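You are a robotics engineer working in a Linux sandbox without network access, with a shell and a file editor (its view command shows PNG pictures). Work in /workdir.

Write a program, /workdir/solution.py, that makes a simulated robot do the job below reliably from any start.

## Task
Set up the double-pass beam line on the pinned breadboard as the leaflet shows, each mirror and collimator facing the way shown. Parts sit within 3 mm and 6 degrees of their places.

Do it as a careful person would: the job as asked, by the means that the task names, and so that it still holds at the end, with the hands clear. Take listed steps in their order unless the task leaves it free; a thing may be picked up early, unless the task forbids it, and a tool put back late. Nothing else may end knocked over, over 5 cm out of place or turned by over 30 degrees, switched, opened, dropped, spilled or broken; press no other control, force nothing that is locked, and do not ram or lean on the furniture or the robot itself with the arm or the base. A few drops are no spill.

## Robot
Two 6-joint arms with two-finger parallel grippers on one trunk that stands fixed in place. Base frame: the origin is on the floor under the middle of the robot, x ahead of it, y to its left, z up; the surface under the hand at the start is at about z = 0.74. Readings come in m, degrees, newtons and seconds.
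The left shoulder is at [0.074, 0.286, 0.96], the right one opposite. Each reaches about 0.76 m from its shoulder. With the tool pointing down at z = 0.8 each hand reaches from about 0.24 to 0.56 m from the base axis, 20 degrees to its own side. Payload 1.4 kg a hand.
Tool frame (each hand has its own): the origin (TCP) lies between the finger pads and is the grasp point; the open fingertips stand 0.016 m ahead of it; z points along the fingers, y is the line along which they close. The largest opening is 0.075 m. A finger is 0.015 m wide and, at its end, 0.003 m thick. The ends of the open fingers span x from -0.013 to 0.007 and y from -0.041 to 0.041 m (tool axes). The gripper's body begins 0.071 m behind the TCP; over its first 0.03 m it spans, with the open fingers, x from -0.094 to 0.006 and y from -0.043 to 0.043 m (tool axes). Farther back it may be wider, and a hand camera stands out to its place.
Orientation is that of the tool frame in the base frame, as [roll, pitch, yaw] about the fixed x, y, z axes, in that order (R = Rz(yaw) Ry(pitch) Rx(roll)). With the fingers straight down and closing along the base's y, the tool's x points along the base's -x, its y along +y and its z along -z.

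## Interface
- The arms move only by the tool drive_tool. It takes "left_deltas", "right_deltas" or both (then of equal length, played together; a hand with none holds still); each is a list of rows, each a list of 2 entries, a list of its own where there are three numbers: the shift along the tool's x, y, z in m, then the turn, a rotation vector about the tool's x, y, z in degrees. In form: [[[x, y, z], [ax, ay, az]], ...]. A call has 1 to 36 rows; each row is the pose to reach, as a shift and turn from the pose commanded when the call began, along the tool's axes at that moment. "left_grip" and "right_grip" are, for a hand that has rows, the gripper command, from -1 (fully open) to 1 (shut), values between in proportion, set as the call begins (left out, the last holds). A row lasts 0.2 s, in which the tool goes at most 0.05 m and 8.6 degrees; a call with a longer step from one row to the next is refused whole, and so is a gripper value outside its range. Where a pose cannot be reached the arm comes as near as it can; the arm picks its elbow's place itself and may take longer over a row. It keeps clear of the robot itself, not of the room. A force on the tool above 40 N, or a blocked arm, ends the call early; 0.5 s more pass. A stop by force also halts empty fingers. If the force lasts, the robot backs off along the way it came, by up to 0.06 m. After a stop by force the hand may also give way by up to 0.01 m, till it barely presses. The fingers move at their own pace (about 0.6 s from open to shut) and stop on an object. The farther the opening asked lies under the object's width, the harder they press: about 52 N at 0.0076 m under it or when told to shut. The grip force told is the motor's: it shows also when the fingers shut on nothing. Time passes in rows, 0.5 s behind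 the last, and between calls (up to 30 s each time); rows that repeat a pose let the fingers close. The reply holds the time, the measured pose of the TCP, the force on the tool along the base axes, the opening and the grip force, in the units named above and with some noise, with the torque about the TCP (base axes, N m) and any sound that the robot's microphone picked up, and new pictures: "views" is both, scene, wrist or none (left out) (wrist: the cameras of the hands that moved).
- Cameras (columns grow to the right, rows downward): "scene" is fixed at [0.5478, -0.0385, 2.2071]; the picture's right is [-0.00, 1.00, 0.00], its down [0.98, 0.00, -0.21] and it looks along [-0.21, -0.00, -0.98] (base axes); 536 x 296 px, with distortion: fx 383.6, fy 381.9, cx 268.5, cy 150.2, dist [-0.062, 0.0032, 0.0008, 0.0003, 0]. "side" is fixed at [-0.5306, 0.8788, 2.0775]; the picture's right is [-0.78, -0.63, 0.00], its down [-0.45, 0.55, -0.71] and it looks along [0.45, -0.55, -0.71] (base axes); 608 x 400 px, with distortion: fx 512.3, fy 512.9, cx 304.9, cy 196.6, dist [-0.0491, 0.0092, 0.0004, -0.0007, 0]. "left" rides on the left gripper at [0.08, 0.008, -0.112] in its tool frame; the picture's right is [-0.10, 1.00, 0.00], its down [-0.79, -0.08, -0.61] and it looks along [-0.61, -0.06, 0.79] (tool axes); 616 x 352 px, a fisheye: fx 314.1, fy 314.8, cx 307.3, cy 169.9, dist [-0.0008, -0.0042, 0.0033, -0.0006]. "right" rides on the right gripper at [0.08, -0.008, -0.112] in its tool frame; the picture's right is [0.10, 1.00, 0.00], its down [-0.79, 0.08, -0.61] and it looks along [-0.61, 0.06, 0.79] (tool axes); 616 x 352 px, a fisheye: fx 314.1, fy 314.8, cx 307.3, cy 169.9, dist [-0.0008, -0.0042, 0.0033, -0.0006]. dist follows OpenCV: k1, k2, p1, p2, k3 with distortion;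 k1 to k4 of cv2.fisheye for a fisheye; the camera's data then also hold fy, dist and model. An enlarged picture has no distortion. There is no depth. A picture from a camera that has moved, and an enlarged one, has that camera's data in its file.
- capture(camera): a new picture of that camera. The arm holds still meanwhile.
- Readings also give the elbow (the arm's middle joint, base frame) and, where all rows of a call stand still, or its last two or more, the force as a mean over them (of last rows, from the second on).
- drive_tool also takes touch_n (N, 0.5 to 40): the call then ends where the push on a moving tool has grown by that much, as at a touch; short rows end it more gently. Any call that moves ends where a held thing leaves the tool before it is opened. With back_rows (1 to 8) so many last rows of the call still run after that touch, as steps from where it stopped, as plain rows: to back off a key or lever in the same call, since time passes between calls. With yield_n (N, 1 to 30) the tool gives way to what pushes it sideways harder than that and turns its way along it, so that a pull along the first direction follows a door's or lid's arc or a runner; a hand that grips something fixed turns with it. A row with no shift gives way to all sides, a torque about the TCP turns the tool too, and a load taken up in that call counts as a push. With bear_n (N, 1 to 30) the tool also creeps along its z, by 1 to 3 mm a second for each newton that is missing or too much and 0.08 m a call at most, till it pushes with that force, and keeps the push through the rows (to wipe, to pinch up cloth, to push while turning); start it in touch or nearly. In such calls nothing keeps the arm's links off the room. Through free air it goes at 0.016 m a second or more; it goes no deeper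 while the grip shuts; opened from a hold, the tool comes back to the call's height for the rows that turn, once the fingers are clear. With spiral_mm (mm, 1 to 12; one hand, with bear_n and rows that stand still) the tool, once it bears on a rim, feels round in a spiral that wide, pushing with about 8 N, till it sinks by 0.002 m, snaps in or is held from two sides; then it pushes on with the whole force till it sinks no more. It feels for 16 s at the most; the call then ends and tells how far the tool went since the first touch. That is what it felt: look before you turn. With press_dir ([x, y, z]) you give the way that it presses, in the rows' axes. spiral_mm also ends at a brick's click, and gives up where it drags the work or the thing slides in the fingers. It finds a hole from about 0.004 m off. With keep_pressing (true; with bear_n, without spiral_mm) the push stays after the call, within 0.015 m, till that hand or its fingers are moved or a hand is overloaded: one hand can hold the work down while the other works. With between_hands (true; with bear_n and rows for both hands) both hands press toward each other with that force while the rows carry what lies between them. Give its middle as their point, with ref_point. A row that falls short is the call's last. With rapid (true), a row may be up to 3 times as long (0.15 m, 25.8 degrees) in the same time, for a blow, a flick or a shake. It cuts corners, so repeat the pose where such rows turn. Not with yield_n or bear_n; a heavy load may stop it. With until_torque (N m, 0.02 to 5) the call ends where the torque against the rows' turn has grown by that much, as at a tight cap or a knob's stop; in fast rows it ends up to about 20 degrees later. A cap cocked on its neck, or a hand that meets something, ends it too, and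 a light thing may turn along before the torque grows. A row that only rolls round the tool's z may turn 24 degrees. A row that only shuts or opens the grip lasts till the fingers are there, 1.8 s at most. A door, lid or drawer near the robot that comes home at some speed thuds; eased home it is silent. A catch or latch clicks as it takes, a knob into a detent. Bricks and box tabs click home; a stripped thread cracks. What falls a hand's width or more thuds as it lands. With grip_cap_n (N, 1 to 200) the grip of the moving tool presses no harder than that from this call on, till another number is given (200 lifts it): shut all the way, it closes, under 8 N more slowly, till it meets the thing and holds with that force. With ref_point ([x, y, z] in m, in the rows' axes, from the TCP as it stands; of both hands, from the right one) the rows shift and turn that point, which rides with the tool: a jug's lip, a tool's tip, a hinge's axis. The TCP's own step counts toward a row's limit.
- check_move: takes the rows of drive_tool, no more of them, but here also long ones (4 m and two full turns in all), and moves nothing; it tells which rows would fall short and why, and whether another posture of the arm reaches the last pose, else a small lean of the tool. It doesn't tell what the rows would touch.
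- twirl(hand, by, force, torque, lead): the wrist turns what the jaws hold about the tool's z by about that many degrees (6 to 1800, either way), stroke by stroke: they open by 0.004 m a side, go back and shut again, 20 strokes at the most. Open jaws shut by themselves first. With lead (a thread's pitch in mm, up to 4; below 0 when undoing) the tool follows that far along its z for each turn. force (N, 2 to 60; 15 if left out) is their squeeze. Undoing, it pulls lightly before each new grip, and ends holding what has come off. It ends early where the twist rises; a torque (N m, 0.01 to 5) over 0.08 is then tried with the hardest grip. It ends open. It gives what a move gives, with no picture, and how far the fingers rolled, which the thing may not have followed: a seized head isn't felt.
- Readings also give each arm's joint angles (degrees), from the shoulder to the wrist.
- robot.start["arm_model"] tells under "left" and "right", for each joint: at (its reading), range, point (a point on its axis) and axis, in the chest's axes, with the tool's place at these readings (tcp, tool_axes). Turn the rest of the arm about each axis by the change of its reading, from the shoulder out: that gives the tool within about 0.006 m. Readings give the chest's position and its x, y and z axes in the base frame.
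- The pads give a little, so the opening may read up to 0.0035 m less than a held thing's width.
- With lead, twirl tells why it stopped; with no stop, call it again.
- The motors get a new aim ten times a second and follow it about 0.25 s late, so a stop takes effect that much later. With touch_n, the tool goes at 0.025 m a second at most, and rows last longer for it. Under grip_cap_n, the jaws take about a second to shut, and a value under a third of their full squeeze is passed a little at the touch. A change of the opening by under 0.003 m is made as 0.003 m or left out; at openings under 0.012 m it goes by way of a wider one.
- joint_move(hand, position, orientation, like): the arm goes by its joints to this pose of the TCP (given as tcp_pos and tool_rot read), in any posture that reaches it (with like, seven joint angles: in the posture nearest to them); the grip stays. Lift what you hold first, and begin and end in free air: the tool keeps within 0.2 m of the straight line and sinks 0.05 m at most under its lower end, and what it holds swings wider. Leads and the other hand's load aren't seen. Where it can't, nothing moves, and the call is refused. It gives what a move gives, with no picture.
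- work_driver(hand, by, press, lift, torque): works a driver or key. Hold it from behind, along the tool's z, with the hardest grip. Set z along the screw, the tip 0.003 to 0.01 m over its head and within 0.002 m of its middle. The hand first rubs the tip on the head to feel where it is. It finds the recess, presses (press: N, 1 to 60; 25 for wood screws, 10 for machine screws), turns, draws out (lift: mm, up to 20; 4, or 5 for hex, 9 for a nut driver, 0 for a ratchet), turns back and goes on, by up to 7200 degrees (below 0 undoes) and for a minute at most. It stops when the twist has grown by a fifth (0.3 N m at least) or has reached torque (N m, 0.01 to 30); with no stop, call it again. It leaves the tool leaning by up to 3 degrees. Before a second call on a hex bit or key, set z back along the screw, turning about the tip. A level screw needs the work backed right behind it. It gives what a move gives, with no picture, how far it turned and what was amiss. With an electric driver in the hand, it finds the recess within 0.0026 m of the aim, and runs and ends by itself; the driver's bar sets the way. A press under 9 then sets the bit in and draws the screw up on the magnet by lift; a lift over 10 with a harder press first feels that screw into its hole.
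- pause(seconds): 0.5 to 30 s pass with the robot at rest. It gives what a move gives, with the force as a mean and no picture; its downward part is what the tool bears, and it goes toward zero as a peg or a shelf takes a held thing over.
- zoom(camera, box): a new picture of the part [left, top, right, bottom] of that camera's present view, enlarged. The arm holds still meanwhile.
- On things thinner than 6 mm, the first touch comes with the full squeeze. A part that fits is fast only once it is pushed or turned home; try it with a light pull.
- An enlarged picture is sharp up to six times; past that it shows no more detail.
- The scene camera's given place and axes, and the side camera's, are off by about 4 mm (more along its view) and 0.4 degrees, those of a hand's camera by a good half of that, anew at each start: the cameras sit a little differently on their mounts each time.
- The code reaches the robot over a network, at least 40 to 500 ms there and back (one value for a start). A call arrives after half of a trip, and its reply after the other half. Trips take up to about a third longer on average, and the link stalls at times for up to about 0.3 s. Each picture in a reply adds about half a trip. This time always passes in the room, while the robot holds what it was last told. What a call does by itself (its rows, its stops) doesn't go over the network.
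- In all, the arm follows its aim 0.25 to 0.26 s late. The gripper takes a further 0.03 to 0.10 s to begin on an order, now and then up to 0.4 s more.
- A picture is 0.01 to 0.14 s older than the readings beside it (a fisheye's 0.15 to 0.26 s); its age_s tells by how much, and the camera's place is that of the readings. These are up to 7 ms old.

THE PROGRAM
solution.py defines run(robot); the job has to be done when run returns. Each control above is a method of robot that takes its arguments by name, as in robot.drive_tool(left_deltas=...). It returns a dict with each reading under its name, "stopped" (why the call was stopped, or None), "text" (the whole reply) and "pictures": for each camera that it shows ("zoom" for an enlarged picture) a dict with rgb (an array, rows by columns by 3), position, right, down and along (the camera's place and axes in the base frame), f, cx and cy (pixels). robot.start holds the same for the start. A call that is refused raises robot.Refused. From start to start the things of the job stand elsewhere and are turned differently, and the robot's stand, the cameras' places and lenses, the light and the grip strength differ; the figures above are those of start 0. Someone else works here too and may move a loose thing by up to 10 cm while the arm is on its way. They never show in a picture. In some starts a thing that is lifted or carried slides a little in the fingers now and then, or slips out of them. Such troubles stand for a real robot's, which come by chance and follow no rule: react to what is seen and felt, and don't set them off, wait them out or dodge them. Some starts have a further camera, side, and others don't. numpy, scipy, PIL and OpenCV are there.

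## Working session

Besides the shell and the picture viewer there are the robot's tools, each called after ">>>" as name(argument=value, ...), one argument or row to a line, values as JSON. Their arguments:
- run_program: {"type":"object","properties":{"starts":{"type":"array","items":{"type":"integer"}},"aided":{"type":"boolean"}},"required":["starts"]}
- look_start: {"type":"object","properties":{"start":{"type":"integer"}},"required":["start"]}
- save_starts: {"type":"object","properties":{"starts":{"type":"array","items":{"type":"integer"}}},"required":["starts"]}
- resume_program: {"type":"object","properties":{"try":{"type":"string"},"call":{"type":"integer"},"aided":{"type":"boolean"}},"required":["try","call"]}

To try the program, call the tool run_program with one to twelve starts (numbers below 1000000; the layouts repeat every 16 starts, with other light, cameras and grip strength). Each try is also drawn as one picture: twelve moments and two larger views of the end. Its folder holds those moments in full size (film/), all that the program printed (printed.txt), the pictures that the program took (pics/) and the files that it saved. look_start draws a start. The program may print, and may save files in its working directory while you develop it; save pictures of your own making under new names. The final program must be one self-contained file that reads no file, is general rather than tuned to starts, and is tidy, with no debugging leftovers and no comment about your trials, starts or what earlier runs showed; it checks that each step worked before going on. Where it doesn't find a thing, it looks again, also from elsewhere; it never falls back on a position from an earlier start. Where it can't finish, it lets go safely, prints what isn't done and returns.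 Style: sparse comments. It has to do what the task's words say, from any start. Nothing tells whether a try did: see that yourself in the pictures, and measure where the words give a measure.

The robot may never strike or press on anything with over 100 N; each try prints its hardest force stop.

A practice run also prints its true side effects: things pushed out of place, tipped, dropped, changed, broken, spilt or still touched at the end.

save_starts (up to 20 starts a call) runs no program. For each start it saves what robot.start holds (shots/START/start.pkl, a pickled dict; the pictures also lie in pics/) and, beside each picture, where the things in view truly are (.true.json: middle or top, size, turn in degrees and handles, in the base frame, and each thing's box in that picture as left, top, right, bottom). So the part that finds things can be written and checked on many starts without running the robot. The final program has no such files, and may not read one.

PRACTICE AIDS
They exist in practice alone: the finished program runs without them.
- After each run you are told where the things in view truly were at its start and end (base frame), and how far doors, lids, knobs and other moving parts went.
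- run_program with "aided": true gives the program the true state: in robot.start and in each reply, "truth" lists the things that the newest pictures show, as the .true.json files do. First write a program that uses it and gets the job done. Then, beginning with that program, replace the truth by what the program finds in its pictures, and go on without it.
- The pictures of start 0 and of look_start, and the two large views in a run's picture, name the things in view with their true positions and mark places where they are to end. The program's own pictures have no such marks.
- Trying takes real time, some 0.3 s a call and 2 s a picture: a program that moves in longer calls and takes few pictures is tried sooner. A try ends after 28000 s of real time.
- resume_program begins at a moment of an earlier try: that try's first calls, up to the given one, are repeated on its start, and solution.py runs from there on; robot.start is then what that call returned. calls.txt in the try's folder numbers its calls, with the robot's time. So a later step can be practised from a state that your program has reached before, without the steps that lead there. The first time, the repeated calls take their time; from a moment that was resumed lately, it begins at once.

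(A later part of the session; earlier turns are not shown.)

```bash
cd /workdir && cat src/p1* src/p2* src/p3*
```

```text
"""Sets up the double-pass beam line on the pinned breadboard.

Lengths are in mm, angles in degrees. The world frame is the board's: its origin lies in the
middle of the board's top, x points away from the robot and y to the robot's left.
"""
from collections import namedtuple
from contextlib import suppress
from copy import copy
from functools import cache, cached_property
from itertools import product

import cv2
import numpy as np
from scipy.spatial import ConvexHull, KDTree
from scipy.spatial.transform import Rotation

RAD = np.pi / 180
TABLE = -12.0
NOTHING = np.zeros((0, 3))


class Trouble(Exception):
    """A step did not work."""


# ---------------------------------------------------------------- geometry

def pose(R=np.eye(3), p=(0, 0, 0)):
    T = np.eye(4)
    T[:3, :3], T[:3, 3] = R, p
    return T


def shift(x=0, y=0, z=0):
    return pose(p=(x, y, z))


def turn(axis, angle):
    """Turn about x, y or z; takes arrays of angles too."""
    a = np.asarray(angle) * RAD
    i, j = {'x': (1, 2), 'y': (2, 0), 'z': (0, 1)}[axis]
    T = np.tile(np.eye(4), a.shape + (1, 1))
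    T[..., i, i] = T[..., j, j] = np.cos(a)
    T[..., j, i] = np.sin(a)
    T[..., i, j] = -np.sin(a)
    return T


inv = np.linalg.inv


def apply(T, P):
    return np.asarray(P, float) @ T[:3, :3].T + T[:3, 3]


def apply_each(poses, P):
    return P @ poses[:, :3, :3].transpose(0, 2, 1) + poses[:, None, :3, 3]


def twist(x):
    return pose(Rotation.from_rotvec(x[3:], degrees=True).as_matrix(), x[:3])


def untwist(T):
    return np.concatenate([T[..., :3, 3], Rotation.from_matrix(T[..., :3, :3]).as_rotvec(degrees=True)], -1)


def norm(v):
    return np.linalg.norm(v, axis=-1)


def unit(v):
    return v / (norm(v)[..., None] + 1e-12)


def heading(T):
    return np.arctan2(T[1, 0], T[0, 0]) / RAD


def turned(T, angle):
    """A pose turned on the spot about the vertical."""
    return np.concatenate([(turn('z', angle) @ T)[..., :3], T[..., 3:]], -1)


def spread(*sigmas):
    return np.diag(np.square(np.array(sigmas, float)))


def thin_out(points, gap):
    return points[np.unique(np.round(points / gap), axis=0, return_index=True)[1]]


def tool_down(yaw=0, lean=0, roll=0):
    return turn('z', yaw) @ turn('y', -lean) @ turn('x', roll) @ turn('y', 180)


def block(x0, x1, y0, y1, z0, z1, corner=0, bevel=0):
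    levels = [(z0, 0), (z1 - bevel, 0), (z1, bevel)] if bevel else [(z0, 0), (z1, 0)]
    points = []
    for z, k in levels:
        c = corner + 0.41 * k if corner else k
        for x, sx in ((x0, 1), (x1, -1)):
            for y, sy in ((min(y0, y1), 1), (max(y0, y1), -1)):
                points += [(x + sx * c, y + sy * k, z), (x + sx * k, y + sy * c, z)]
    return np.unique(np.array(points, float), axis=0)


def ring(axis, level, u, v, radius, n=24):
    t = np.arange(n) * 2 * np.pi / n
    return np.insert(np.c_[u + radius * np.cos(t), v + radius * np.sin(t)], axis, level, axis=1)


def rod(axis, start, end, u, v, radius, n=24):
    return np.vstack([ring(axis, level, u, v, radius, n) for level in (start, end)])


def disc(axis, level, u, v, radius, facing):
    return ring(axis, level, u, v, radius), np.eye(3)[axis] * facing


class Body:
    """Convex solids, with discs and lines drawn on them."""
    OUTLINE, CREASE, LINE, RED_LINE = range(4)

    def __init__(self, solids, discs=(), lines=(), step=1.2):
        self.hulls = [ConvexHull(points) for points in solids]
        self.planes = [np.unique(hull.equations.round(6), axis=0) for hull in self.hulls]
        self.corners = np.vstack(solids)
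        self.centre = (self.corners.min(0) + self.corners.max(0)) / 2
        self.radius = norm(self.corners - self.centre).max()
        self.discs, self.lines, self.step = discs, lines, step

    @cached_property
    def edges(self):
        """Points along all edges: place, direction, the normals on both sides, kind."""
        found, up = [], np.array([0, 0, 1.0])
        for hull in self.hulls:
            normals = hull.equations[:, :3]
            for f, (triangle, others) in enumerate(zip(hull.simplices, hull.neighbors)):
                for m, g in enumerate(others):
                    cos = normals[f] @ normals[g]
                    if g > f and cos < 0.9999:
                        a, b = hull.points[np.delete(triangle, m)]
                        found.append((a, b, normals[f], normals[g], self.CREASE if cos < 0.85 else self.OUTLINE))
        for points, normal in self.discs:
            found += [(a, b, normal, normal, self.CREASE) for a, b in zip(points, np.roll(points, 1, 0))]
        found += [(np.r_[a, 0.0], np.r_[b, 0.0], up, up, kind) for a, b, kind in self.lines]
        rows = []
        for a, b, *rest in found:
            n = max(1, round(norm((b - a) / self.step)))
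            if norm(b - a) > 0.5:
                rows += [(a + (b - a) * (k + 0.5) / n, unit(b - a), *rest) for k in range(n)]
        return [np.array(column) for column in zip(*rows)]

    @cached_property
    def skin(self):
        """Points about 3 mm apart all over the surface."""
        points = []
        for hull in self.hulls:
            for a, b, c in hull.points[hull.simplices]:
                n = int(max(norm(b - a), norm(c - a), norm(c - b)) / 3) + 1
                points += [a + ((b - a) * i + (c - a) * j) / n for i in range(n + 1) for j in range(n + 1 - i)]
        return thin_out(np.array(points), 2.5)

    def distance(self, P):
        """A lower bound of the points' distance, negative inside."""
        return np.min([(P @ planes[:, :3].T + planes[:, 3]).max(-1) for planes in self.planes], 0)

    def crossings(self, P, Q, grow=0.0):
        """For each solid, where the lines from P (0) to Q (1) enter and leave it."""
        for planes in self.planes:
            a = P @ planes[:, :3].T + planes[:, 3] - grow
            b = Q @ planes[:, :3].T + planes[:, 3] - grow
            t = a / (a - b + 1e-12)
            enter = np.where(a > 0, np.where(b > 0, 2, t), 0).max(-1)
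            yield enter, np.where((a <= 0) & (b > 0), t, 1).min(-1)

    def blocks(self, P, Q, grow=0.0):
        """Which of the lines from P to Q pass through the body."""
        D = Q - P
        t = np.clip(((self.centre - P) * D).sum(1) / ((D * D).sum(1) + 1e-9), 0, 1)
        near = np.flatnonzero(norm(P + t[:, None] * D - self.centre) < self.radius + 2 * max(grow, 0))
        hit = np.zeros(len(P), bool)
        if len(near):
            for enter, leave in self.crossings(P[near], Q if Q.ndim == 1 else Q[near], grow):
                hit[near] |= enter < leave
        return hit

    def seen_edges(self, eye):
        P, D, left, right, kind = self.edges
        ray = unit(eye - P)
        a, b = (ray * left).sum(1), (ray * right).sum(1)
        outline = (a > 0.08) != (b > 0.08)
        k = np.flatnonzero(outline | ((kind != self.OUTLINE) & (a > 0.15) & (b > 0.15)))
        k = k[~self.blocks(P[k], eye, -0.15)]
        return P[k], D[k], np.where(outline[k], self.OUTLINE, kind[k])


def hidden(P, eye, covers):
    """Which points are hidden from the eye by covers, given as (body, pose, margin)."""
    out = np.zeros(len(P), bool)
    for body, T, margin in covers:
        back = inv(T)
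        out |= body.blocks(apply(back, P), apply(back, eye), margin)
    return out


# ---------------------------------------------------------------- the hand, the bench and the parts

def finger_piece(*levels):
    return np.array([(x, y, z) for z, far, thick in levels for x in (7.5, far) for y in (0, thick)], float)


FINGER_PIECES = [finger_piece((16, -5, 2.5), (-12, -31, 6.5)),
                 finger_piece((-12, -31, 6.5), (-34, -54, 15.5)),
                 finger_piece((-34, -54, 15.5), (-45, -94, 20), (-55, -94, 24), (-71, -94, 24))]
FINGERS = {side: Body([piece * (1, side, 1) for piece in FINGER_PIECES]) for side in (1, -1)}
PALM = Body([block(-94, 9, -52, 52, -101, -68), block(-80, -8, -36, 36, -200, -101)])
CAMERA = Body([apply(shift(86, 0, -128) @ turn('y', -37.6), block(-13, 13, -23, 23, -13, 13)),
               block(-14, 80, -16, 16, -140, -120)])
LIMBS = [Body([block(-45, 45, -45, 45, -45, 300)]), Body([block(-45, 280, -45, 45, -35, 105)]),
         Body([block(-45, 110, -45, 45, -60, 60)])]


def hand_bodies(opening):
    return [(FINGERS[side], shift(y=side * opening / 2)) for side in (1, -1)] + [(PALM, np.eye(4))]


@cache
def hand_points(opening):
    points = [apply(T, np.vstack([body.corners, thin_out(body.skin, 20)]))
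              for body, T in hand_bodies(opening) + [(CAMERA, np.eye(4))]]
    return np.vstack(points)


# The leaflet's plan: what stands where, and how it is turned.
FAR_ROW = ['input collimator', 'isolator', 'holder', 'splitter', 'modulator', 'holder', 'holder', 'iris', 'end mirror']
STATIONS = [(name, shift(43, 168 - 42 * k) @ turn('z', -90)) for k, name in enumerate(FAR_ROW)] + [
    ('folding mirror', shift(-43, 42) @ turn('z', -90)), ('holder', shift(-43, -21) @ turn('z', -90)),
    ('shutter', shift(-43, -84) @ turn('z', -90)), ('output collimator', shift(-43, -168) @ turn('z', 90))]
PINNED = len(STATIONS)
HOLDER_OF = {'red frame': 2, 'blue frame': 5, 'yellow frame': 6, 'green frame': 10}
STATIONS += [(name, STATIONS[k][1] @ shift(z=8)) for name, k in HOLDER_OF.items()]
BEAM = [((43, 166), (43, -166)), ((-43, 40), (-43, -166)), ((40, 42), (-40, 42))]
PIN_HEIGHT, POST_HEIGHT, RACK_FLOOR = 7.4, 26.0, -6.0


def board_lines():
    lines = [(a, b, Body.RED_LINE) for a, b in BEAM]
    for _, T in STATIONS[:PINNED]:
        x, y = T[:2, 3]
        for s in (1, -1):
            lines.append(((x - 26, y + s * 12.86), (x + 26, y + s * 12.86), Body.LINE))
            lines.append(((x + s * 27.86, y - 11), (x + s * 27.86, y + 11), Body.LINE))
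    return lines


BOARD = Body([block(-79, 79, -194, 194, TABLE, 0)], lines=board_lines(), step=3.5)
RACK = Body([block(-76, 63, -338, -240, TABLE, RACK_FLOOR)])
# Kept clear of: the bench, the board with its pins, the rack, the things at both ends of the bench, the wall.
FIXTURES = Body([block(-2000, 2000, -2000, 2000, -500, TABLE), block(-79, 79, -194, 194, TABLE, PIN_HEIGHT),
                 RACK.corners, block(0, 140, 385, 1200, TABLE, 45), block(-260, 0, 405, 1200, TABLE, 5),
                 block(170, 600, 440, 1200, TABLE, 300), block(-260, 460, -1500, -380, TABLE, 97),
                 block(400, 900, -2000, 2000, TABLE, 2000)])
# In the robot's own frame: its deck, and the room that it keeps round the deck and the shoulders.
DECK = Body([block(-300, 162, -520, 520, 0, 863)])
TRUNK = Body([block(-300, 168, -520, 520, 0, 875)] + [rod(2, 0, 1100, 60, y, 85, 8) for y in (-300, 0, 300)])
LEAFLET_SLOPE = 28
LEAFLET_PICTURES = [[(-193, 27), (-10, 27), (-10, 102), (-193, 102)], [(192, 62), (36, 26), (7, 68), (165, 102)]]


HUES = {'red': 359, 'orange': 28, 'gold': 39, 'yellow': 49, 'green': 136, 'teal': 188, 'blue': 223, 'purple': 265}
PAINTS = [*HUES, 'black', 'metal']


def on_board(point, margin=0):
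    return abs(point[0]) < 79 + margin and abs(point[1]) < 194 + margin


def ground(point):
    """The height of the top that lies under a point."""
    return 0 if on_board(point) else RACK_FLOOR if RACK.distance(np.r_[point[:2], TABLE + 1]) < 0 else TABLE


def leaflet_stand(half_width):
    return Body([np.array([(x, y, z) for y in (-half_width, half_width)
                           for x, z in ((0, 0), (140, 265), (200, 265), (200, 0))], float)])


BASE = block(-11.8, 11.8, -26.8, 26.8, 0.4, 7.9)


class Kind:
    """A kind of part: its painted solids, and the pairs of faces (direction, from, to) it can be held by."""

    def __init__(self, solids, discs, pinches, twofold=True, base=True, step=1.2):
        if base:
            solids = solids + [(BASE, 'metal')]
            discs = discs + [disc(2, 8, 0, s * 21.5, 2.35, 1) for s in (1, -1)]
        self.body = Body([points for points, _ in solids], discs, step=step)
        self.paints, self.pinches, self.twofold = [paint for _, paint in solids], pinches, twofold
        self.base_pinches, self.safe_lean = ([(90, -26.8, 26.8, 1)], 14) if base else ([], 0)
        # The turn after which it looks much the same, yet is the wrong way round.
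        self.reverse = turn('z', 180) if base else shift(z=2 * self.body.centre[2]) @ turn('x', 180)

    @cached_property
    def spots(self):
        """Points on the painted faces, their normals and their paints."""
        found = []
        for hull, planes, paint in zip(self.body.hulls, self.body.planes, self.paints):
            P = thin_out(Body([hull.points]).skin, 3.5)
            heights = P @ planes[:, :3].T + planes[:, 3]
            N = planes[heights.argmax(1), :3]
            edge = ((heights > -0.9) & (N @ planes[:, :3].T < 0.8)).any(1)
            keep = ~edge & (self.body.distance(P + N) > 0) & (paint is not None)
            for points, _ in self.body.discs:
                keep &= norm(P - points.mean(0)) > norm(points[0] - points.mean(0)) + 1
            found += [(p, n, PAINTS.index(paint)) for p, n in zip(P[keep], N[keep])]
        return [np.array(column) for column in zip(*found)]

    @cached_property
    def rests(self):
        """The poses in which it can lie on a level top, upright first."""
        corners = self.body.corners
        centre = np.average([hull.points.mean(0) for hull in self.body.hulls], 0, [h.volume for h in self.body.hulls])
        found = [np.eye(4)]
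        for plane in np.unique(ConvexHull(corners).equations.round(3), axis=0):
            T = pose(Rotation.align_vectors([(0, 0, -1)], [plane[:3]])[0].as_matrix())
            T = shift(*-apply(T, self.body.centre)[:2], -plane[3]) @ T
            P = apply(T, corners)
            edges = ConvexHull(P[P[:, 2] < 0.4, :2]).equations
            stable = (edges @ np.r_[apply(T, centre)[:2], 1]).max() < -1 and T[2, 2] > -0.8
            if stable and all(T[2, :3] @ other[2, :3] < 0.97 for other in found):
                found.append(T)
        return found

    def release(self, rest, grasp):
        """A lean against its rest that brings a slanting hand more upright. Let go so, the part settles by itself."""
        T = self.rests[rest]
        x, y, z = (T @ grasp)[:3, 2]
        angle = np.clip(np.arctan2(np.hypot(x, y), -z) / RAD - 35, 0, self.safe_lean)
        leant = twist(np.r_[0, 0, 0, unit(np.array([-y, x, 0])) * angle]) @ T
        return inv(T) @ shift(z=-apply(leant, self.body.corners)[:, 2].min()) @ leant

    @cached_property
    def reversed_edges(self):
        return KDTree(apply(self.reverse, self.body.edges[0]))

    def seen_spots(self, eye):
        P, N, paints = self.spots
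        k = np.flatnonzero((unit(eye - P) * N).sum(1) > 0.25)
        k = k[~self.body.blocks(P[k], eye, -0.15)]
        return P[k], paints[k]

    @cache
    def grasps(self, rest):
        """Tool poses in the part's frame that suit this rest and the upright one, the widths held, and costs."""
        grid = np.arange(-50.0, 51)
        x, z = np.meshgrid(grid, grid)
        inside = np.minimum(np.minimum(7.5 - x, 16 - z), (x + 5 + 0.93 * (16 - z)) * 0.73)
< truncated lines 361-556 >
...),
             shift(FOREARM, 0, FOREARM_RISE) @ turn('y', q[..., 3]),
             shift(WRIST) @ turn('z', side * (q[..., 4] - 90)),
             turn('x', -side * q[..., 5])]
    for k in range(1, 6):
        steps[k] = steps[k - 1] @ steps[k]
    return steps


def forward(side, q):
    return links(side, q)[5] @ TOOL


def backward(side, T):
    """Joint angles for tool poses, and how much further the arm could stretch."""
    x, z = T[..., :3, 0], T[..., :3, 2]
    w = (T @ inv(TOOL))[..., :3, 3] - (60, 300 * side, 960)
    out = unit(w * (1, 1, 0))
    across = np.cross((0, 0, 1), out)
    sideways = (z * across).sum(-1)
    ahead = unit(z - sideways[..., None] * across)
    w = w - 20 * out - WRIST * ahead
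    r, h = (w * out).sum(-1), w[..., 2]
    d, fore = np.hypot(r, h), np.hypot(FOREARM, FOREARM_RISE)
    shoulder = np.pi / 2 - np.arctan2(h, r) - np.arccos(
        np.clip((UPPER_ARM ** 2 + d * d - fore ** 2) / (2 * UPPER_ARM * d), -1, 1))
    elbow = np.arctan2(FOREARM_RISE, FOREARM) + np.arccos(
        np.clip((d * d - UPPER_ARM ** 2 - fore ** 2) / (2 * UPPER_ARM * fore), -1, 1))
    pitch = np.arctan2(-ahead[..., 2], (ahead * out).sum(-1))
    x0 = np.cross(across, ahead)
    q = [-side * np.arctan2(out[..., 1], out[..., 0]), shoulder, elbow, pitch - shoulder - elbow + np.pi / 2,
         np.pi / 2 + side * np.arcsin(np.clip(sideways, -1, 1)),
         -side * np.arctan2((x * np.cross(z, x0)).sum(-1), (x * x0).sum(-1))]
    return np.stack(q, -1) / RAD, UPPER_ARM + fore - d


def gravity_torque(side, q):
    frames = links(side, q)
    axes = [0 * frames[0][..., :3, 2]] + [F[..., :3, 1] for F in frames[1:4]] + [
        side * frames[4][..., :3, 2], -side * frames[5][..., :3, 0]]
    torque = np.zeros(np.shape(q))
    for k, mass, place in LINK_MASSES:
        centre = (frames[k] @ np.r_[place, 1.0])[..., :3]
        for j in range(1, k + 1):
            lever = (centre - frames[j][..., :3, 3]) / 1000
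            torque[..., j] += (axes[j] * np.cross(lever, (0, 0, -9.81 * mass))).sum(-1)
    return torque


def picture_pose(picture):
    u, _, vt = np.linalg.svd(np.array([picture['right'], picture['down'], picture['along']], float).T)
    return pose(u @ vt, np.array(picture['position']) * 1000)


class Arm:
    """One arm, steered joint by joint so that the joints' friction can be allowed for."""

    def __init__(self, robot, name, stand):
        self.robot, self.name, self.stand, self.load = robot, name, stand, None
        self.side = 1 if name == 'left' else -1
        self.cal, self.cal_cov, self.sightings = CAL_START.copy(), np.diag(CAL_SPREAD ** 2), []
        # How far the command must lead a joint that moves up (first row) or down.
        self.lead = np.array([[0.65, 1.4, 0.8, 1.2, 1.15, 0.9], [-0.65, -2.3, -1.0, -1.1, -1.15, -0.9]])
        self.ways = np.eye(6)[STEERED]
        self.lens = robot.start['pictures'][name]
        self.mount = inv(self.read_pose(robot.start)) @ picture_pose(self.lens)
        self.command, self.stopped, self.blocked = backward(self.side, self.read_pose(robot.start))[0], False, False
        self.take(robot.start)

    def read_pose(self, reply):
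        R = Rotation.from_euler('xyz', reply[self.name + '_tool_rot'], degrees=True).as_matrix()
        return pose(R, np.array(reply[self.name + '_tcp_pos']) * 1000)

    def take(self, reply):
        """Notes a reply; the joint angles and the tool's pose, both rounded, refine each other."""
        self.opening, self.angles = reply[self.name + '_width'] * 1000, reply[self.name + '_joint angles']
        q, steps = np.delete(self.angles, 2), np.vstack([np.zeros(6), 0.01 * np.eye(6)])
        off = untwist(inv(self.read_pose(reply)) @ forward(self.side, q + steps)) * (0.4, 0.4, 0.4, 0.8, 0.8, 0.8)
        J = (off[1:] - off[0]) / 0.01
        self.read = q - np.linalg.solve(J @ J.T + np.eye(6), J @ off[0])
        self.strain = np.tanh((self.command - self.read) / 0.4)

    @property
    def q(self):
        return self.read + self.cal[12:18] * self.strain

    def tool(self, q=None, cal=None):
        """Where the tool truly is at these joint angles."""
        q, cal = self.q if q is None else q, self.cal if cal is None else cal
        true = q + cal[:6] + cal[6:12] * gravity_torque(self.side, q)
        return twist(cal[24:]) @ self.stand @ forward(self.side, true)

    @property
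    def eye(self):
        return self.mount @ twist(self.cal[18:24])

    @property
    def load_points(self):
        return self.load.points if self.load else NOTHING

    def solve(self, T):
        """Joint angles that truly bring the tool to T, and the room left to the arm's limits."""
        true, stretch = backward(self.side, inv(twist(self.cal[24:]) @ self.stand) @ T)
        q = true - self.cal[:6]
        for _ in range(2):
            q = true - self.cal[:6] - self.cal[6:12] * gravity_torque(self.side, q)
        return q, np.minimum(self.room(q), stretch)

    @staticmethod
    def room(q):
        bend = (q[..., 2] * RAD - np.arctan2(FOREARM_RISE, FOREARM)).clip(0)
        stretch = (UPPER_ARM + np.hypot(FOREARM, FOREARM_RISE)) * (1 - np.cos(bend / 2))
        return np.minimum(stretch, 1.5 * np.minimum(q - JOINT_LOW, JOINT_HIGH - q).min(-1))

    def board_errors(self, cal, sightings):
        read, strain, seen = (np.array([s[k] for s in sightings]) for k in range(3))
        return untwist(self.tool(read + cal[12:18] * strain, cal) @ self.mount @ twist(cal[18:24]) @ seen)

    def board_slopes(self, sightings):
        errors = self.board_errors(self.cal, sightings)
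        steps = np.eye(len(self.cal)) * 1e-3
        return errors, np.stack([self.board_errors(self.cal + s, sightings) - errors for s in steps], -1) / 1e-3

    def board_doubt(self):
        """Covariance of the board's pose as this arm would see it now."""
        J = self.board_slopes([(self.read, self.strain, inv(self.tool() @ self.eye))])[1][0]
        return J @ self.cal_cov @ J.T + J[:, :6] @ J[:, :6].T * 0.15 ** 2

    def learn(self, seen, cov):
        """Calibrates the arm anew with one more sighting of the board (its pose in the camera's frame)."""
        self.sightings.append((self.read, self.strain, seen, cov))
        for _ in range(3):
            errors, J = self.board_slopes(self.sightings)
            noise = np.array([s[3] for s in self.sightings]) + J[..., :6] @ J[..., :6].transpose(0, 2, 1) * 0.05 ** 2
            W = inv(noise + spread(0.2, 0.2, 0.2, 0.03, 0.03, 0.03))
            misfit = np.einsum('ni,nij,nj->n', errors, W, errors)
            W /= (1 + misfit / max(20, 3 * np.median(misfit)))[:, None, None]
            JW = J.transpose(0, 2, 1) @ W
            self.cal_cov = inv((JW @ J).sum(0) + np.diag(CAL_SPREAD ** -2))
            pull = (JW @ errors[..., None]).sum(0)[:, 0] + (self.cal - CAL_START) / CAL_SPREAD ** 2
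            self.cal = self.cal - self.cal_cov @ pull

    def call(self, control, **arguments):
        try:
            return getattr(self.robot, control)(**arguments)
        except self.robot.Refused as refusal:
            raise Trouble(f'a move of the {self.name} arm was refused: {refusal}') from refusal

    def jump(self, q):
        """An absolute move in free air; afterwards the commanded pose is known."""
        T = forward(self.side, q)
        reply = self.call('joint_move', hand=self.name, position=(T[:3, 3] / 1000).tolist(), like=list(self.angles),
                          orientation=Rotation.from_matrix(T[:3, :3]).as_euler('xyz', degrees=True).tolist())
        self.command, self.stopped = np.array(q, float), False
        self.take(reply)

    def rows_needed(self, start, end, length, angle):
        poses = forward(self.side, np.linspace(start, end, 9))
        steps = 8 * untwist(inv(poses[:-1]) @ poses[1:])
        return int(max(norm(steps[:, :3]).max() / length, norm(steps[:, 3:]).max() / angle)) + 1

    def send(self, commands, opening=None):
        rows = [self.command]
        for q in np.clip(commands, JOINT_LOW + 0.3, JOINT_HIGH - 0.3):
            rows += list(np.linspace(rows[-1], q, self.rows_needed(rows[-1], q, 48, 8.2) + 1)[1:])
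        grip = {} if opening is None else {self.name + '_grip': float(np.clip(1 - opening / 37.5, -1, 1))}
        for first in range(1, len(rows), 36):
            batch = np.array(rows[first:first + 36])
            deltas = untwist(inv(forward(self.side, self.command)) @ forward(self.side, batch))
            deltas = [[(d[:3] / 1000).tolist(), d[3:].tolist()] for d in deltas]
            reply = self.call('drive_tool', **{self.name + '_deltas': deltas}, **grip)
            self.command = batch[-1]
            self.take(reply)
            if reply['stopped'] or 'out of reach' in reply['text']:
                self.command, self.stopped = self.read, True
                raise Trouble(f'the {self.name} arm was stopped: {reply["stopped"] or "out of reach"}')

    def follow(self, path, opening=None, gain=0.0):
        """Moves through joint angles, a row each. A joint's command leads it, and slackens at the end.
        With a gain, the leads are corrected by where the joints came to rest."""
        commands, last, lead, way = [], self.q, self.command - self.q, np.zeros(6)
        for q in path:
            way = np.where(abs(q - last) > 0.004, np.sign(q - last), way)
            new = np.where(way == 0, lead, np.where(way > 0, *self.lead))
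            if np.any(new != lead):
                commands.append(last + new)
            commands.append(q + new)
            last, lead = q, new
        slack = np.where(way == 0, lead, np.where(LOADED, self.lead.mean(0), 0.75 * lead))
        self.send(commands + [commands[-1]] * 3 + [last + slack], opening)
        self.blocked = abs(self.q - last).max() > 1.8
        if not self.blocked:
            self.lead -= gain * np.clip(self.q - last, -1, 1) * [way > 0, way < 0]
            self.lead = np.clip(self.lead, [[0.2], [-4]], [[3], [-0.2]])

    def glide(self, path, joints=STEERED, gain=0.0):
        """A fine move. The parked elbow gives a little as the shoulder turns; by how much is learnt."""
        start = self.q
        self.follow(np.where(joints, path, start), gain=gain)
        change = self.q - start
        if gain and abs(change[1]) > 3 and not self.blocked:
            self.ways[0, 2] += 0.3 * (np.clip(change[2] / change[1], -0.1, 0.1) - self.ways[0, 2])

    def line(self, start, end, pace=1.0):
        """A smooth joint-space path."""
        n = max(self.rows_needed(start, end, 28 * pace, 5 * pace) + 1, 4)
        return list(start + (end - start) * (0.5 - 0.5 * np.cos(np.pi * np.arange(1, n + 1) / n))[:, None])

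    def steer(self, q, point, goal, count=3):
        """Joint angles near these that bring a point of the tool to the goal by a fine move."""
        ways = self.ways[:count]
        for _ in range(4):
            here, *moved = apply_each(self.tool(np.vstack([q, q + 0.1 * ways])), np.array([point]))[:, 0]
            q = q + np.linalg.lstsq((moved - here).T / 0.1, goal - here, rcond=0.06)[0] @ ways
        return q

    def above(self, q, height, point=FINGERTIP):
        return self.steer(q, point, apply(self.tool(q), point) + (0, 0, height), 2)

    def swung(self, q, height, point):
        """Joint angles that hold the point higher by the shoulder alone, on an arc."""
        step = 0.5 * self.ways[0]
        return q + step * height / (apply(self.tool(q + step), point)[2] - apply(self.tool(q), point)[2])

    def lower(self, q, height, point=FINGERTIP):
        """Goes to above these joint angles and brings a point of the tool straight down to its place there."""
        self.follow(self.line(self.q, self.above(q, height, point)), gain=0.25)
        self.reach(point, apply(self.tool(q), point))

    def reach(self, point, goal):
        self.glide(self.line(self.q, self.steer(self.q, point, goal), 0.35), gain=0.5)

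    def home_in(self, point, goal, tolerance, height=0):
        """Nudges the steered joints until the point is at the goal, or a swing of that height short of it."""
        for attempt in range(10):
            q = self.swung(self.steer(self.q, point, goal), height, point)
            off = abs(q - self.q) > np.multiply(tolerance, 1 + attempt / 8) @ np.eye(6)[STEERED]
            if not off[STEERED].any() or self.blocked or abs(q - self.q).max() > 4:
                break
            self.glide(self.line(self.q, q), off & STEERED, 0.35)
        return not off[STEERED].any()

    def shake(self, point, goal, force):
        """Takes a point to a goal and pushes it down. The wrist circles meanwhile, which undoes its friction."""
        q = self.steer(self.q, point, goal)
        here, *moved = apply_each(self.tool(np.vstack([q, q + np.eye(6)])), np.array([point]))[:, 0, 2]
        change = np.where(STEERED, q - self.q, 0) + force * COMPLIANCE * (here - moved)
        start = self.eased()
        start[1], start[5] = self.q[1] + self.lead[0, 1], self.q[5]
        k = np.arange(1, 27)[:, None]
        circles = (0, 0, 0, 1.8, 1.8, 1.5) * np.sin((k * (0, 0, 0, 60, 60, 45) + (0, 0, 0, 90, 0, 0)) * RAD)
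        self.send(start + change * np.minimum(k / 13, 1) + circles * np.clip(np.minimum(k / 2, (25 - k) / 3), 0, 1))

    def eased(self):
        """A command under which the steered joints rest where they are, pushing on nothing."""
        return np.where(STEERED, self.q + self.lead.mean(0), self.command)

    def rise(self, height):
        self.glide(self.line(self.q, self.above(self.q, height), 0.4))

    def holds(self, width):
        return max(width - 4.5, 1.5) < self.opening < width + 2

    def grip(self, opening):
        self.send([self.command] * 2, opening)

    def look(self, size, point=None):
        """An enlarged picture, size px wide, round a point or else ahead of the fingers."""
        camera, lens = self.tool() @ self.eye, self.lens
        shape = np.array(lens['rgb'].shape[1::-1])
        centre = np.array([lens['cx'], 0])
        if point is not None:
            ray = unit(apply(inv(camera), point))
            centre = (lens['cx'], lens['cy']) + lens['f'] * np.arccos(ray[2]) * unit(ray[:2])
        corner = np.clip(centre - size / 2, 0, shape - size).round().astype(int)
        picture = self.robot.zoom(camera=self.name, box=[*corner.tolist(), *(corner + size).tolist()])
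        margin = 1.5 + 1.5 * np.sqrt(self.cal_cov[18:21, 18:21].diagonal().max())
        return View(picture['pictures']['zoom'], camera, self.covers(margin)[:3] + [self.deck])

    @property
    def deck(self):
        return DECK, twist(self.cal[24:]) @ self.stand, 3

    def covers(self, margin):
        T = self.tool()
        limbs = zip(LIMBS, T @ inv(forward(self.side, self.q)) @ np.array(links(self.side, self.q)[1:4]))
        return [(body, T @ at, margin) for body, at in hand_bodies(self.opening) + [(CAMERA, np.eye(4))]] + [
            (body, at, margin) for body, at in limbs]
```

```bash
cd /workdir && sed -n 148,324p src/p2*; sed -n 1,32p src/p3*
```

```text
    @cache
    def grasps(self, rest):
        """Tool poses in the part's frame that suit this rest and the upright one, the widths held, and costs."""
        grid = np.arange(-50.0, 51)
        x, z = np.meshgrid(grid, grid)
        inside = np.minimum(np.minimum(7.5 - x, 16 - z), (x + 5 + 0.93 * (16 - z)) * 0.73)
        pad, bulk = np.float32([(inside > (0 if rest else 2)) & (z > -14), inside > -3])
        depth = bulk * np.float32(1 + np.maximum(2 - z, 0) ** 2 / 30)

        def headroom(T, width):
            return apply(T, hand_points(round(width)))[:, 2].min() + T[2, 0] * x + T[2, 2] * z

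        pinches = self.pinches + self.base_pinches * bool(rest)
        pinches = [(turn('z', direction - 90) @ shift(z=25), *others) for direction, *others in pinches]
        if rest:
            pinches.append((turn('x', 90), self.body.corners[:, 2].min(), self.body.hulls[0].max_bound[2], 1))
        found = []
        for axes, low, high, price in pinches:
            A, width = axes @ shift(y=(low + high) / 2), high - low
            P, Q = (apply(A, np.stack([x, 0 * x + y, z], -1)) for y in (-50, 50))
            spans = list(self.body.crossings(P, Q))
            front = np.max([np.where(a < b, 50 - 100 * a, -50) for a, b in spans], 0) - width / 2
            back = np.max([np.where(a < b, 100 * b - 50, -50) for a, b in spans], 0) - width / 2
            maps = np.float32([(abs(front) < 0.35) & (abs(back) < 0.35), np.maximum(front, back) > 0.5,
                               np.maximum(front, back) > -width / 2])
            for yaw, lean in product((0, 180), range(-175, 181, 5)):
                R = tool_down(yaw, lean)
                if (self.rests[rest] @ A @ R)[2, 2] > -0.35:
                    continue
                M = R[:3:2, :3:2]
                face, knobs, matter = (cv2.warpAffine(m, np.c_[M, 50 - M @ (50, 50)], (101, 101),
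                                                      flags=cv2.INTER_LINEAR | cv2.WARP_INVERSE_MAP) for m in maps)
                area, struck, covered = (cv2.filter2D(m, -1, k, borderType=cv2.BORDER_CONSTANT)
                                         for m, k in ((face, pad), (knobs, bulk), (matter, depth)))
                cost = 2 * (1 - np.minimum(area, 160) / 160) ** 2 + covered / 900 + 0.004 * abs(x)
                if (A @ R)[2, 2] < -0.3:
                    upright = self.release(0, A @ R) if rest else np.eye(4)
                    cost += 0.12 * np.maximum(16 - headroom(upright @ A @ R, width), 0)
                floored = headroom(self.rests[rest] @ A @ R, width + 16) < 1
                cost[(struck > 0.5) | (area < 20) | (covered > 1200) | floored] = np.inf
                i = np.unravel_index(cost.argmin(), cost.shape)
                if np.isfinite(cost[i]):
                    found.append((A @ R @ shift(x[i], 0, z[i]), width, cost[i] + price))
        return [np.array(column) for column in zip(*found)] or [np.zeros((0, 4, 4)), np.zeros(0), np.zeros(0)]


HOUSING = (-6.9, 6.9, -15, 15, 9.3, 45.9, 1.5, 0.9)


def both_faces(level, height, radius):
    return [disc(0, s * (level + 0.2), 0, height, radius, s) for s in (1, -1)]


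def square_pinches(x, y, price=0.2):
    return [(0, -x, x, 0), (90, -y, y, price)]


def collimator(paint):
    return Kind([(block(*HOUSING), paint), (rod(0, -16.2, -6.9, 0, 30, 4, 12), None),
                 (rod(0, -19.9, -16.2, 0, 30, 2.7, 12), None)], [disc(0, 7.1, 0, 30, 4.8, 1)],
                square_pinches(6.9, 15), False)


def mirror(paint, angle):
    solids = [(block(-4, 5, -14, 14, 8, 46, 2, 1.3), paint), (rod(0, -5.45, -4, 0, 30, 10.4, 32), None)]
    solids += [(rod(0, 5, 15.8, -9 * s, 30 + 11 * s, 4, 10), None) for s in (1, -1)]
    return Kind([(apply(turn('z', angle), points), colour) for points, colour in solids], [],
                [(angle, -5.45, 5, 0.6), (angle + 90, -14, 14, 0)], False)


def posts(foot, top):
    back = np.vstack([block(-6.9, 6.9, 13.3, 17.05, foot, top - 3), block(-6.9, 6.9, 14.5, 17.05, foot, top)])
    jaw = np.vstack([block(3.35, 6.9, 9.35, 13.3, foot, top - 3), block(4.5, 6.9, 9.35, 13.3, foot, top)])
    return [back * (1, s, 1) for s in (1, -1)] + [jaw * (k, s, 1) for s in (1, -1) for k in (1, -1)]


def frame(name, surround=(), step=1.2):
    outline = [(11.4, 0), (12.9, 1.5), (12.9, 43.7), (8.9, 47.7)]
    plate = np.array([(x, s * y, z) for x in (-2.95, 2.95) for s in (1, -1) for y, z in outline])
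    return Kind([(plate, name.split()[0])] + [(points, None) for points in surround], both_faces(2.95, 22, 7.3),
                square_pinches(2.95, 12.9, 0.5), base=False, step=step)


KINDS = {
    'input collimator': collimator('teal'),
    'output collimator': collimator('blue'),
    'end mirror': mirror('red', 0),
    'folding mirror': mirror('metal', 225),
    'shutter': Kind([(block(*HOUSING), 'orange')], both_faces(6.9, 30, 3.5), square_pinches(6.9, 15)),
    'modulator': Kind([(block(-11.9, 11.9, -15, 15, 8, 44, 1.4, 0.8), 'purple'),
                       (rod(2, 44, 51.5, 0, 0, 3.4, 12), None)],
                      both_faces(11.9, 30, 2), square_pinches(11.9, 15)),
    'isolator': Kind([(rod(0, -13.8, 13.8, 0, 29.8, 13.95, 32), 'gold'),
                      (block(-10.8, 10.8, -11.6, 11.6, 8.4, 20.3, 1), 'black')],
                     both_faces(13.8, 29.8, 2.5), square_pinches(13.8, 14, 0.5)),
    'splitter': Kind([(block(-11.8, 11.8, -14.5, 14.5, 40.1, 44.9, 1.2), 'metal'),
                      (block(-9.9, 9.9, -9.9, 9.9, 20.4, 40.1, 0.3), None),
                      (block(-11.7, 11.7, -14.5, 14.5, 8.8, 20.4, 1.3), 'black')], [], square_pinches(11.8, 14.5)),
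    'iris': Kind([(rod(0, -3.7, 3.7, 0, 29.8, 14.8, 32), 'black'), (block(-3.7, 3.7, -5.9, 5.9, 8.4, 17, 0.8), 'black'),
                  (rod(2, 42, 53.8, 0, 0, 1.5, 8), None)], both_faces(3.7, 29.8, 8.4), square_pinches(3.7, 14.8, 1.5)),
    'holder': Kind([(points, 'black') for points in posts(8, 34)], [], square_pinches(6.9, 17.05)),
    **{name: frame(name, step=0.6) for name in HOLDER_OF},
}


@cache
def filled_board(stations):
    solids = [apply(T, hull.points) for name, T in (STATIONS[k] for k in stations) for hull in KINDS[name].body.hulls]
    return Body(solids + [BOARD.corners], lines=BOARD.lines, step=BOARD.step)


RACK_POSTS = Body(posts(0, 16))
# A frame together with the slot that it stands in, by the height of its foot.
SLOTTED = {(name, level): frame(name, surround) for name in HOLDER_OF for level, surround in (
    (RACK_FLOOR, posts(0, 16)), (8, posts(0, POST_HEIGHT) + [BASE - (0, 0, 8)]))}
# Between the fingers a frame shows its rim alone, and the short edges across that tell how it sits.
HELD = {name: frame(name, step=(0.2, 1.5, 1.5)) for name in HOLDER_OF}


class Part:
    def __init__(self, name, T, score=1.0):
        self.name, self.kind, self.T, self.score = name, KINDS[name], T, score
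        self.station, self.carries, self.failures = None, 0, []

    @property
    def middle(self):
        return apply(self.T, self.kind.body.centre)

    def dislike(self, arm, grasp):
        """A cost for grasps like those that have failed."""
        return sum(1 + 1.5 * (other is arm) for other, tried in self.failures if tried[:3, 2] @ grasp[:3, 2] > 0.97)

    @property
    def rest(self):
        return int(np.argmax([rest[2, :3] @ self.T[2, :3] for rest in self.kind.rests]))

    @property
    def grasps(self):
        return self.kind.grasps(self.rest)

    @property
    def with_slot(self):
        """How it looks together with the slot that it stands in; None if it stands in none."""
        return SLOTTED.get((self.name, round(self.settled[2, 3]))) if self.T[2, 2] > 0.99 else None

    @property
    def settled(self):
        """The nearest pose in which it rests on the bench, on the board or in a slot."""
        rest = self.kind.rests[self.rest]
        T = self.T @ inv(rest)
        top, slot = ground(self.middle), 8 if on_board(self.middle) else RACK_FLOOR
        slotted = self.name in HOLDER_OF and not self.rest and T[2, 3] > (top + slot) / 2
        return shift(*T[:2, 3], slot if slotted else top) @ turn('z', heading(T)) @ rest


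class Load:
    """A part in the fingers; hold is its pose in the tool's frame, anchor the one it had since it last slid."""

    def __init__(self, part, hold, grasp, width):
        self.part, self.source, self.width, self.score, self.jammed = part, part.T, width, 0.6, False
        # The pads centre the part and set it square to them.
        self.hold = self.anchor = twist(untwist(hold @ grasp) * (1, 0, 1, 0, 1, 0)) @ inv(grasp)

    @property
    def points(self):
        return apply(self.hold, self.part.kind.body.corners)

    @property
    def foot(self):
        return self.hold[:3, 3]


def is_home(T, goal):
    off = untwist(inv(goal) @ T)
    return norm(off[:2]) < 3.2 and -4 < off[2] < 2.5 and norm(off[3:]) < 4.5


# ---------------------------------------------------------------- the arms

UPPER_ARM, FOREARM, FOREARM_RISE, WRIST = 264.0, 245.0, 60.0, 74.0
TOOL = pose([[0, 0, 1], [0, 1, 0], [-1, 0, 0]], (166.3, 0, -44))
JOINT_LOW = np.array([-110, -45, 2, -88, 20, -118.0])
JOINT_HIGH = np.array([110, 118, 170, 88, 160, 118.0])
LINK_MASSES = [(1, 1.4, (0, 0, 132)), (2, 1.0, (122, 0, 30)), (3, 0.45, (37, 0, 0)), (4, 0.35, (0, 0, 0)),
               (5, 0.7, (76, 0, -19))]
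FINGERTIP = (0, 0, 16.0)
# Fine moves use the shoulder and two wrist joints alone. Three joints bear the arm's weight.
STEERED, LOADED = np.array([[0, 1, 0, 1, 1, 0], [0, 1, 1, 1, 0, 0]], bool)
# How far the steered joints give under a load, per N and per mm that a degree moves it.
COMPLIANCE = np.array([0, 0.041, 0, 0.18, 0.18, 0])
# Calibration: joint offsets, sag per N m, gear play, the camera's mount, the arm's stand.
CAL_START = np.r_[np.zeros(6), 0, 0.04, 0.1, 0.3, 0.3, 0.3, -0.26, -0.07, -0.05, -0.05, -0.15, -0.1, np.zeros(12)]
CAL_SPREAD = np.r_[[2.5] * 6, 0.01, 0.05, 0.1, 0.3, 0.4, 0.4, [0.1] * 6, 2.5, 2.5, 2.5, 0.25, 0.25, 0.25,
                   40, 40, 8, 0.7, 0.7, 3]


def links(side, q):
    """The frames after each joint, in the robot's frame."""
    q = np.asarray(q, float)
    steps = [shift(60, 300 * side, 960) @ turn('z', -side * q[..., 0]),
             shift(20) @ turn('y', q[..., 1]),
             shift(z=UPPER_ARM) @ turn('y', q[..., 2] - 90),
             shift(FOREARM, 0, FOREARM_RISE) @ turn('y', q[..., 3]),
             shift(WRIST) @ turn('z', side * (q[..., 4] - 90)),
             turn('x', -side * q[..., 5])]
    for k in range(1, 6):
        steps[k] = steps[k - 1] @ steps[k]
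    return steps
```

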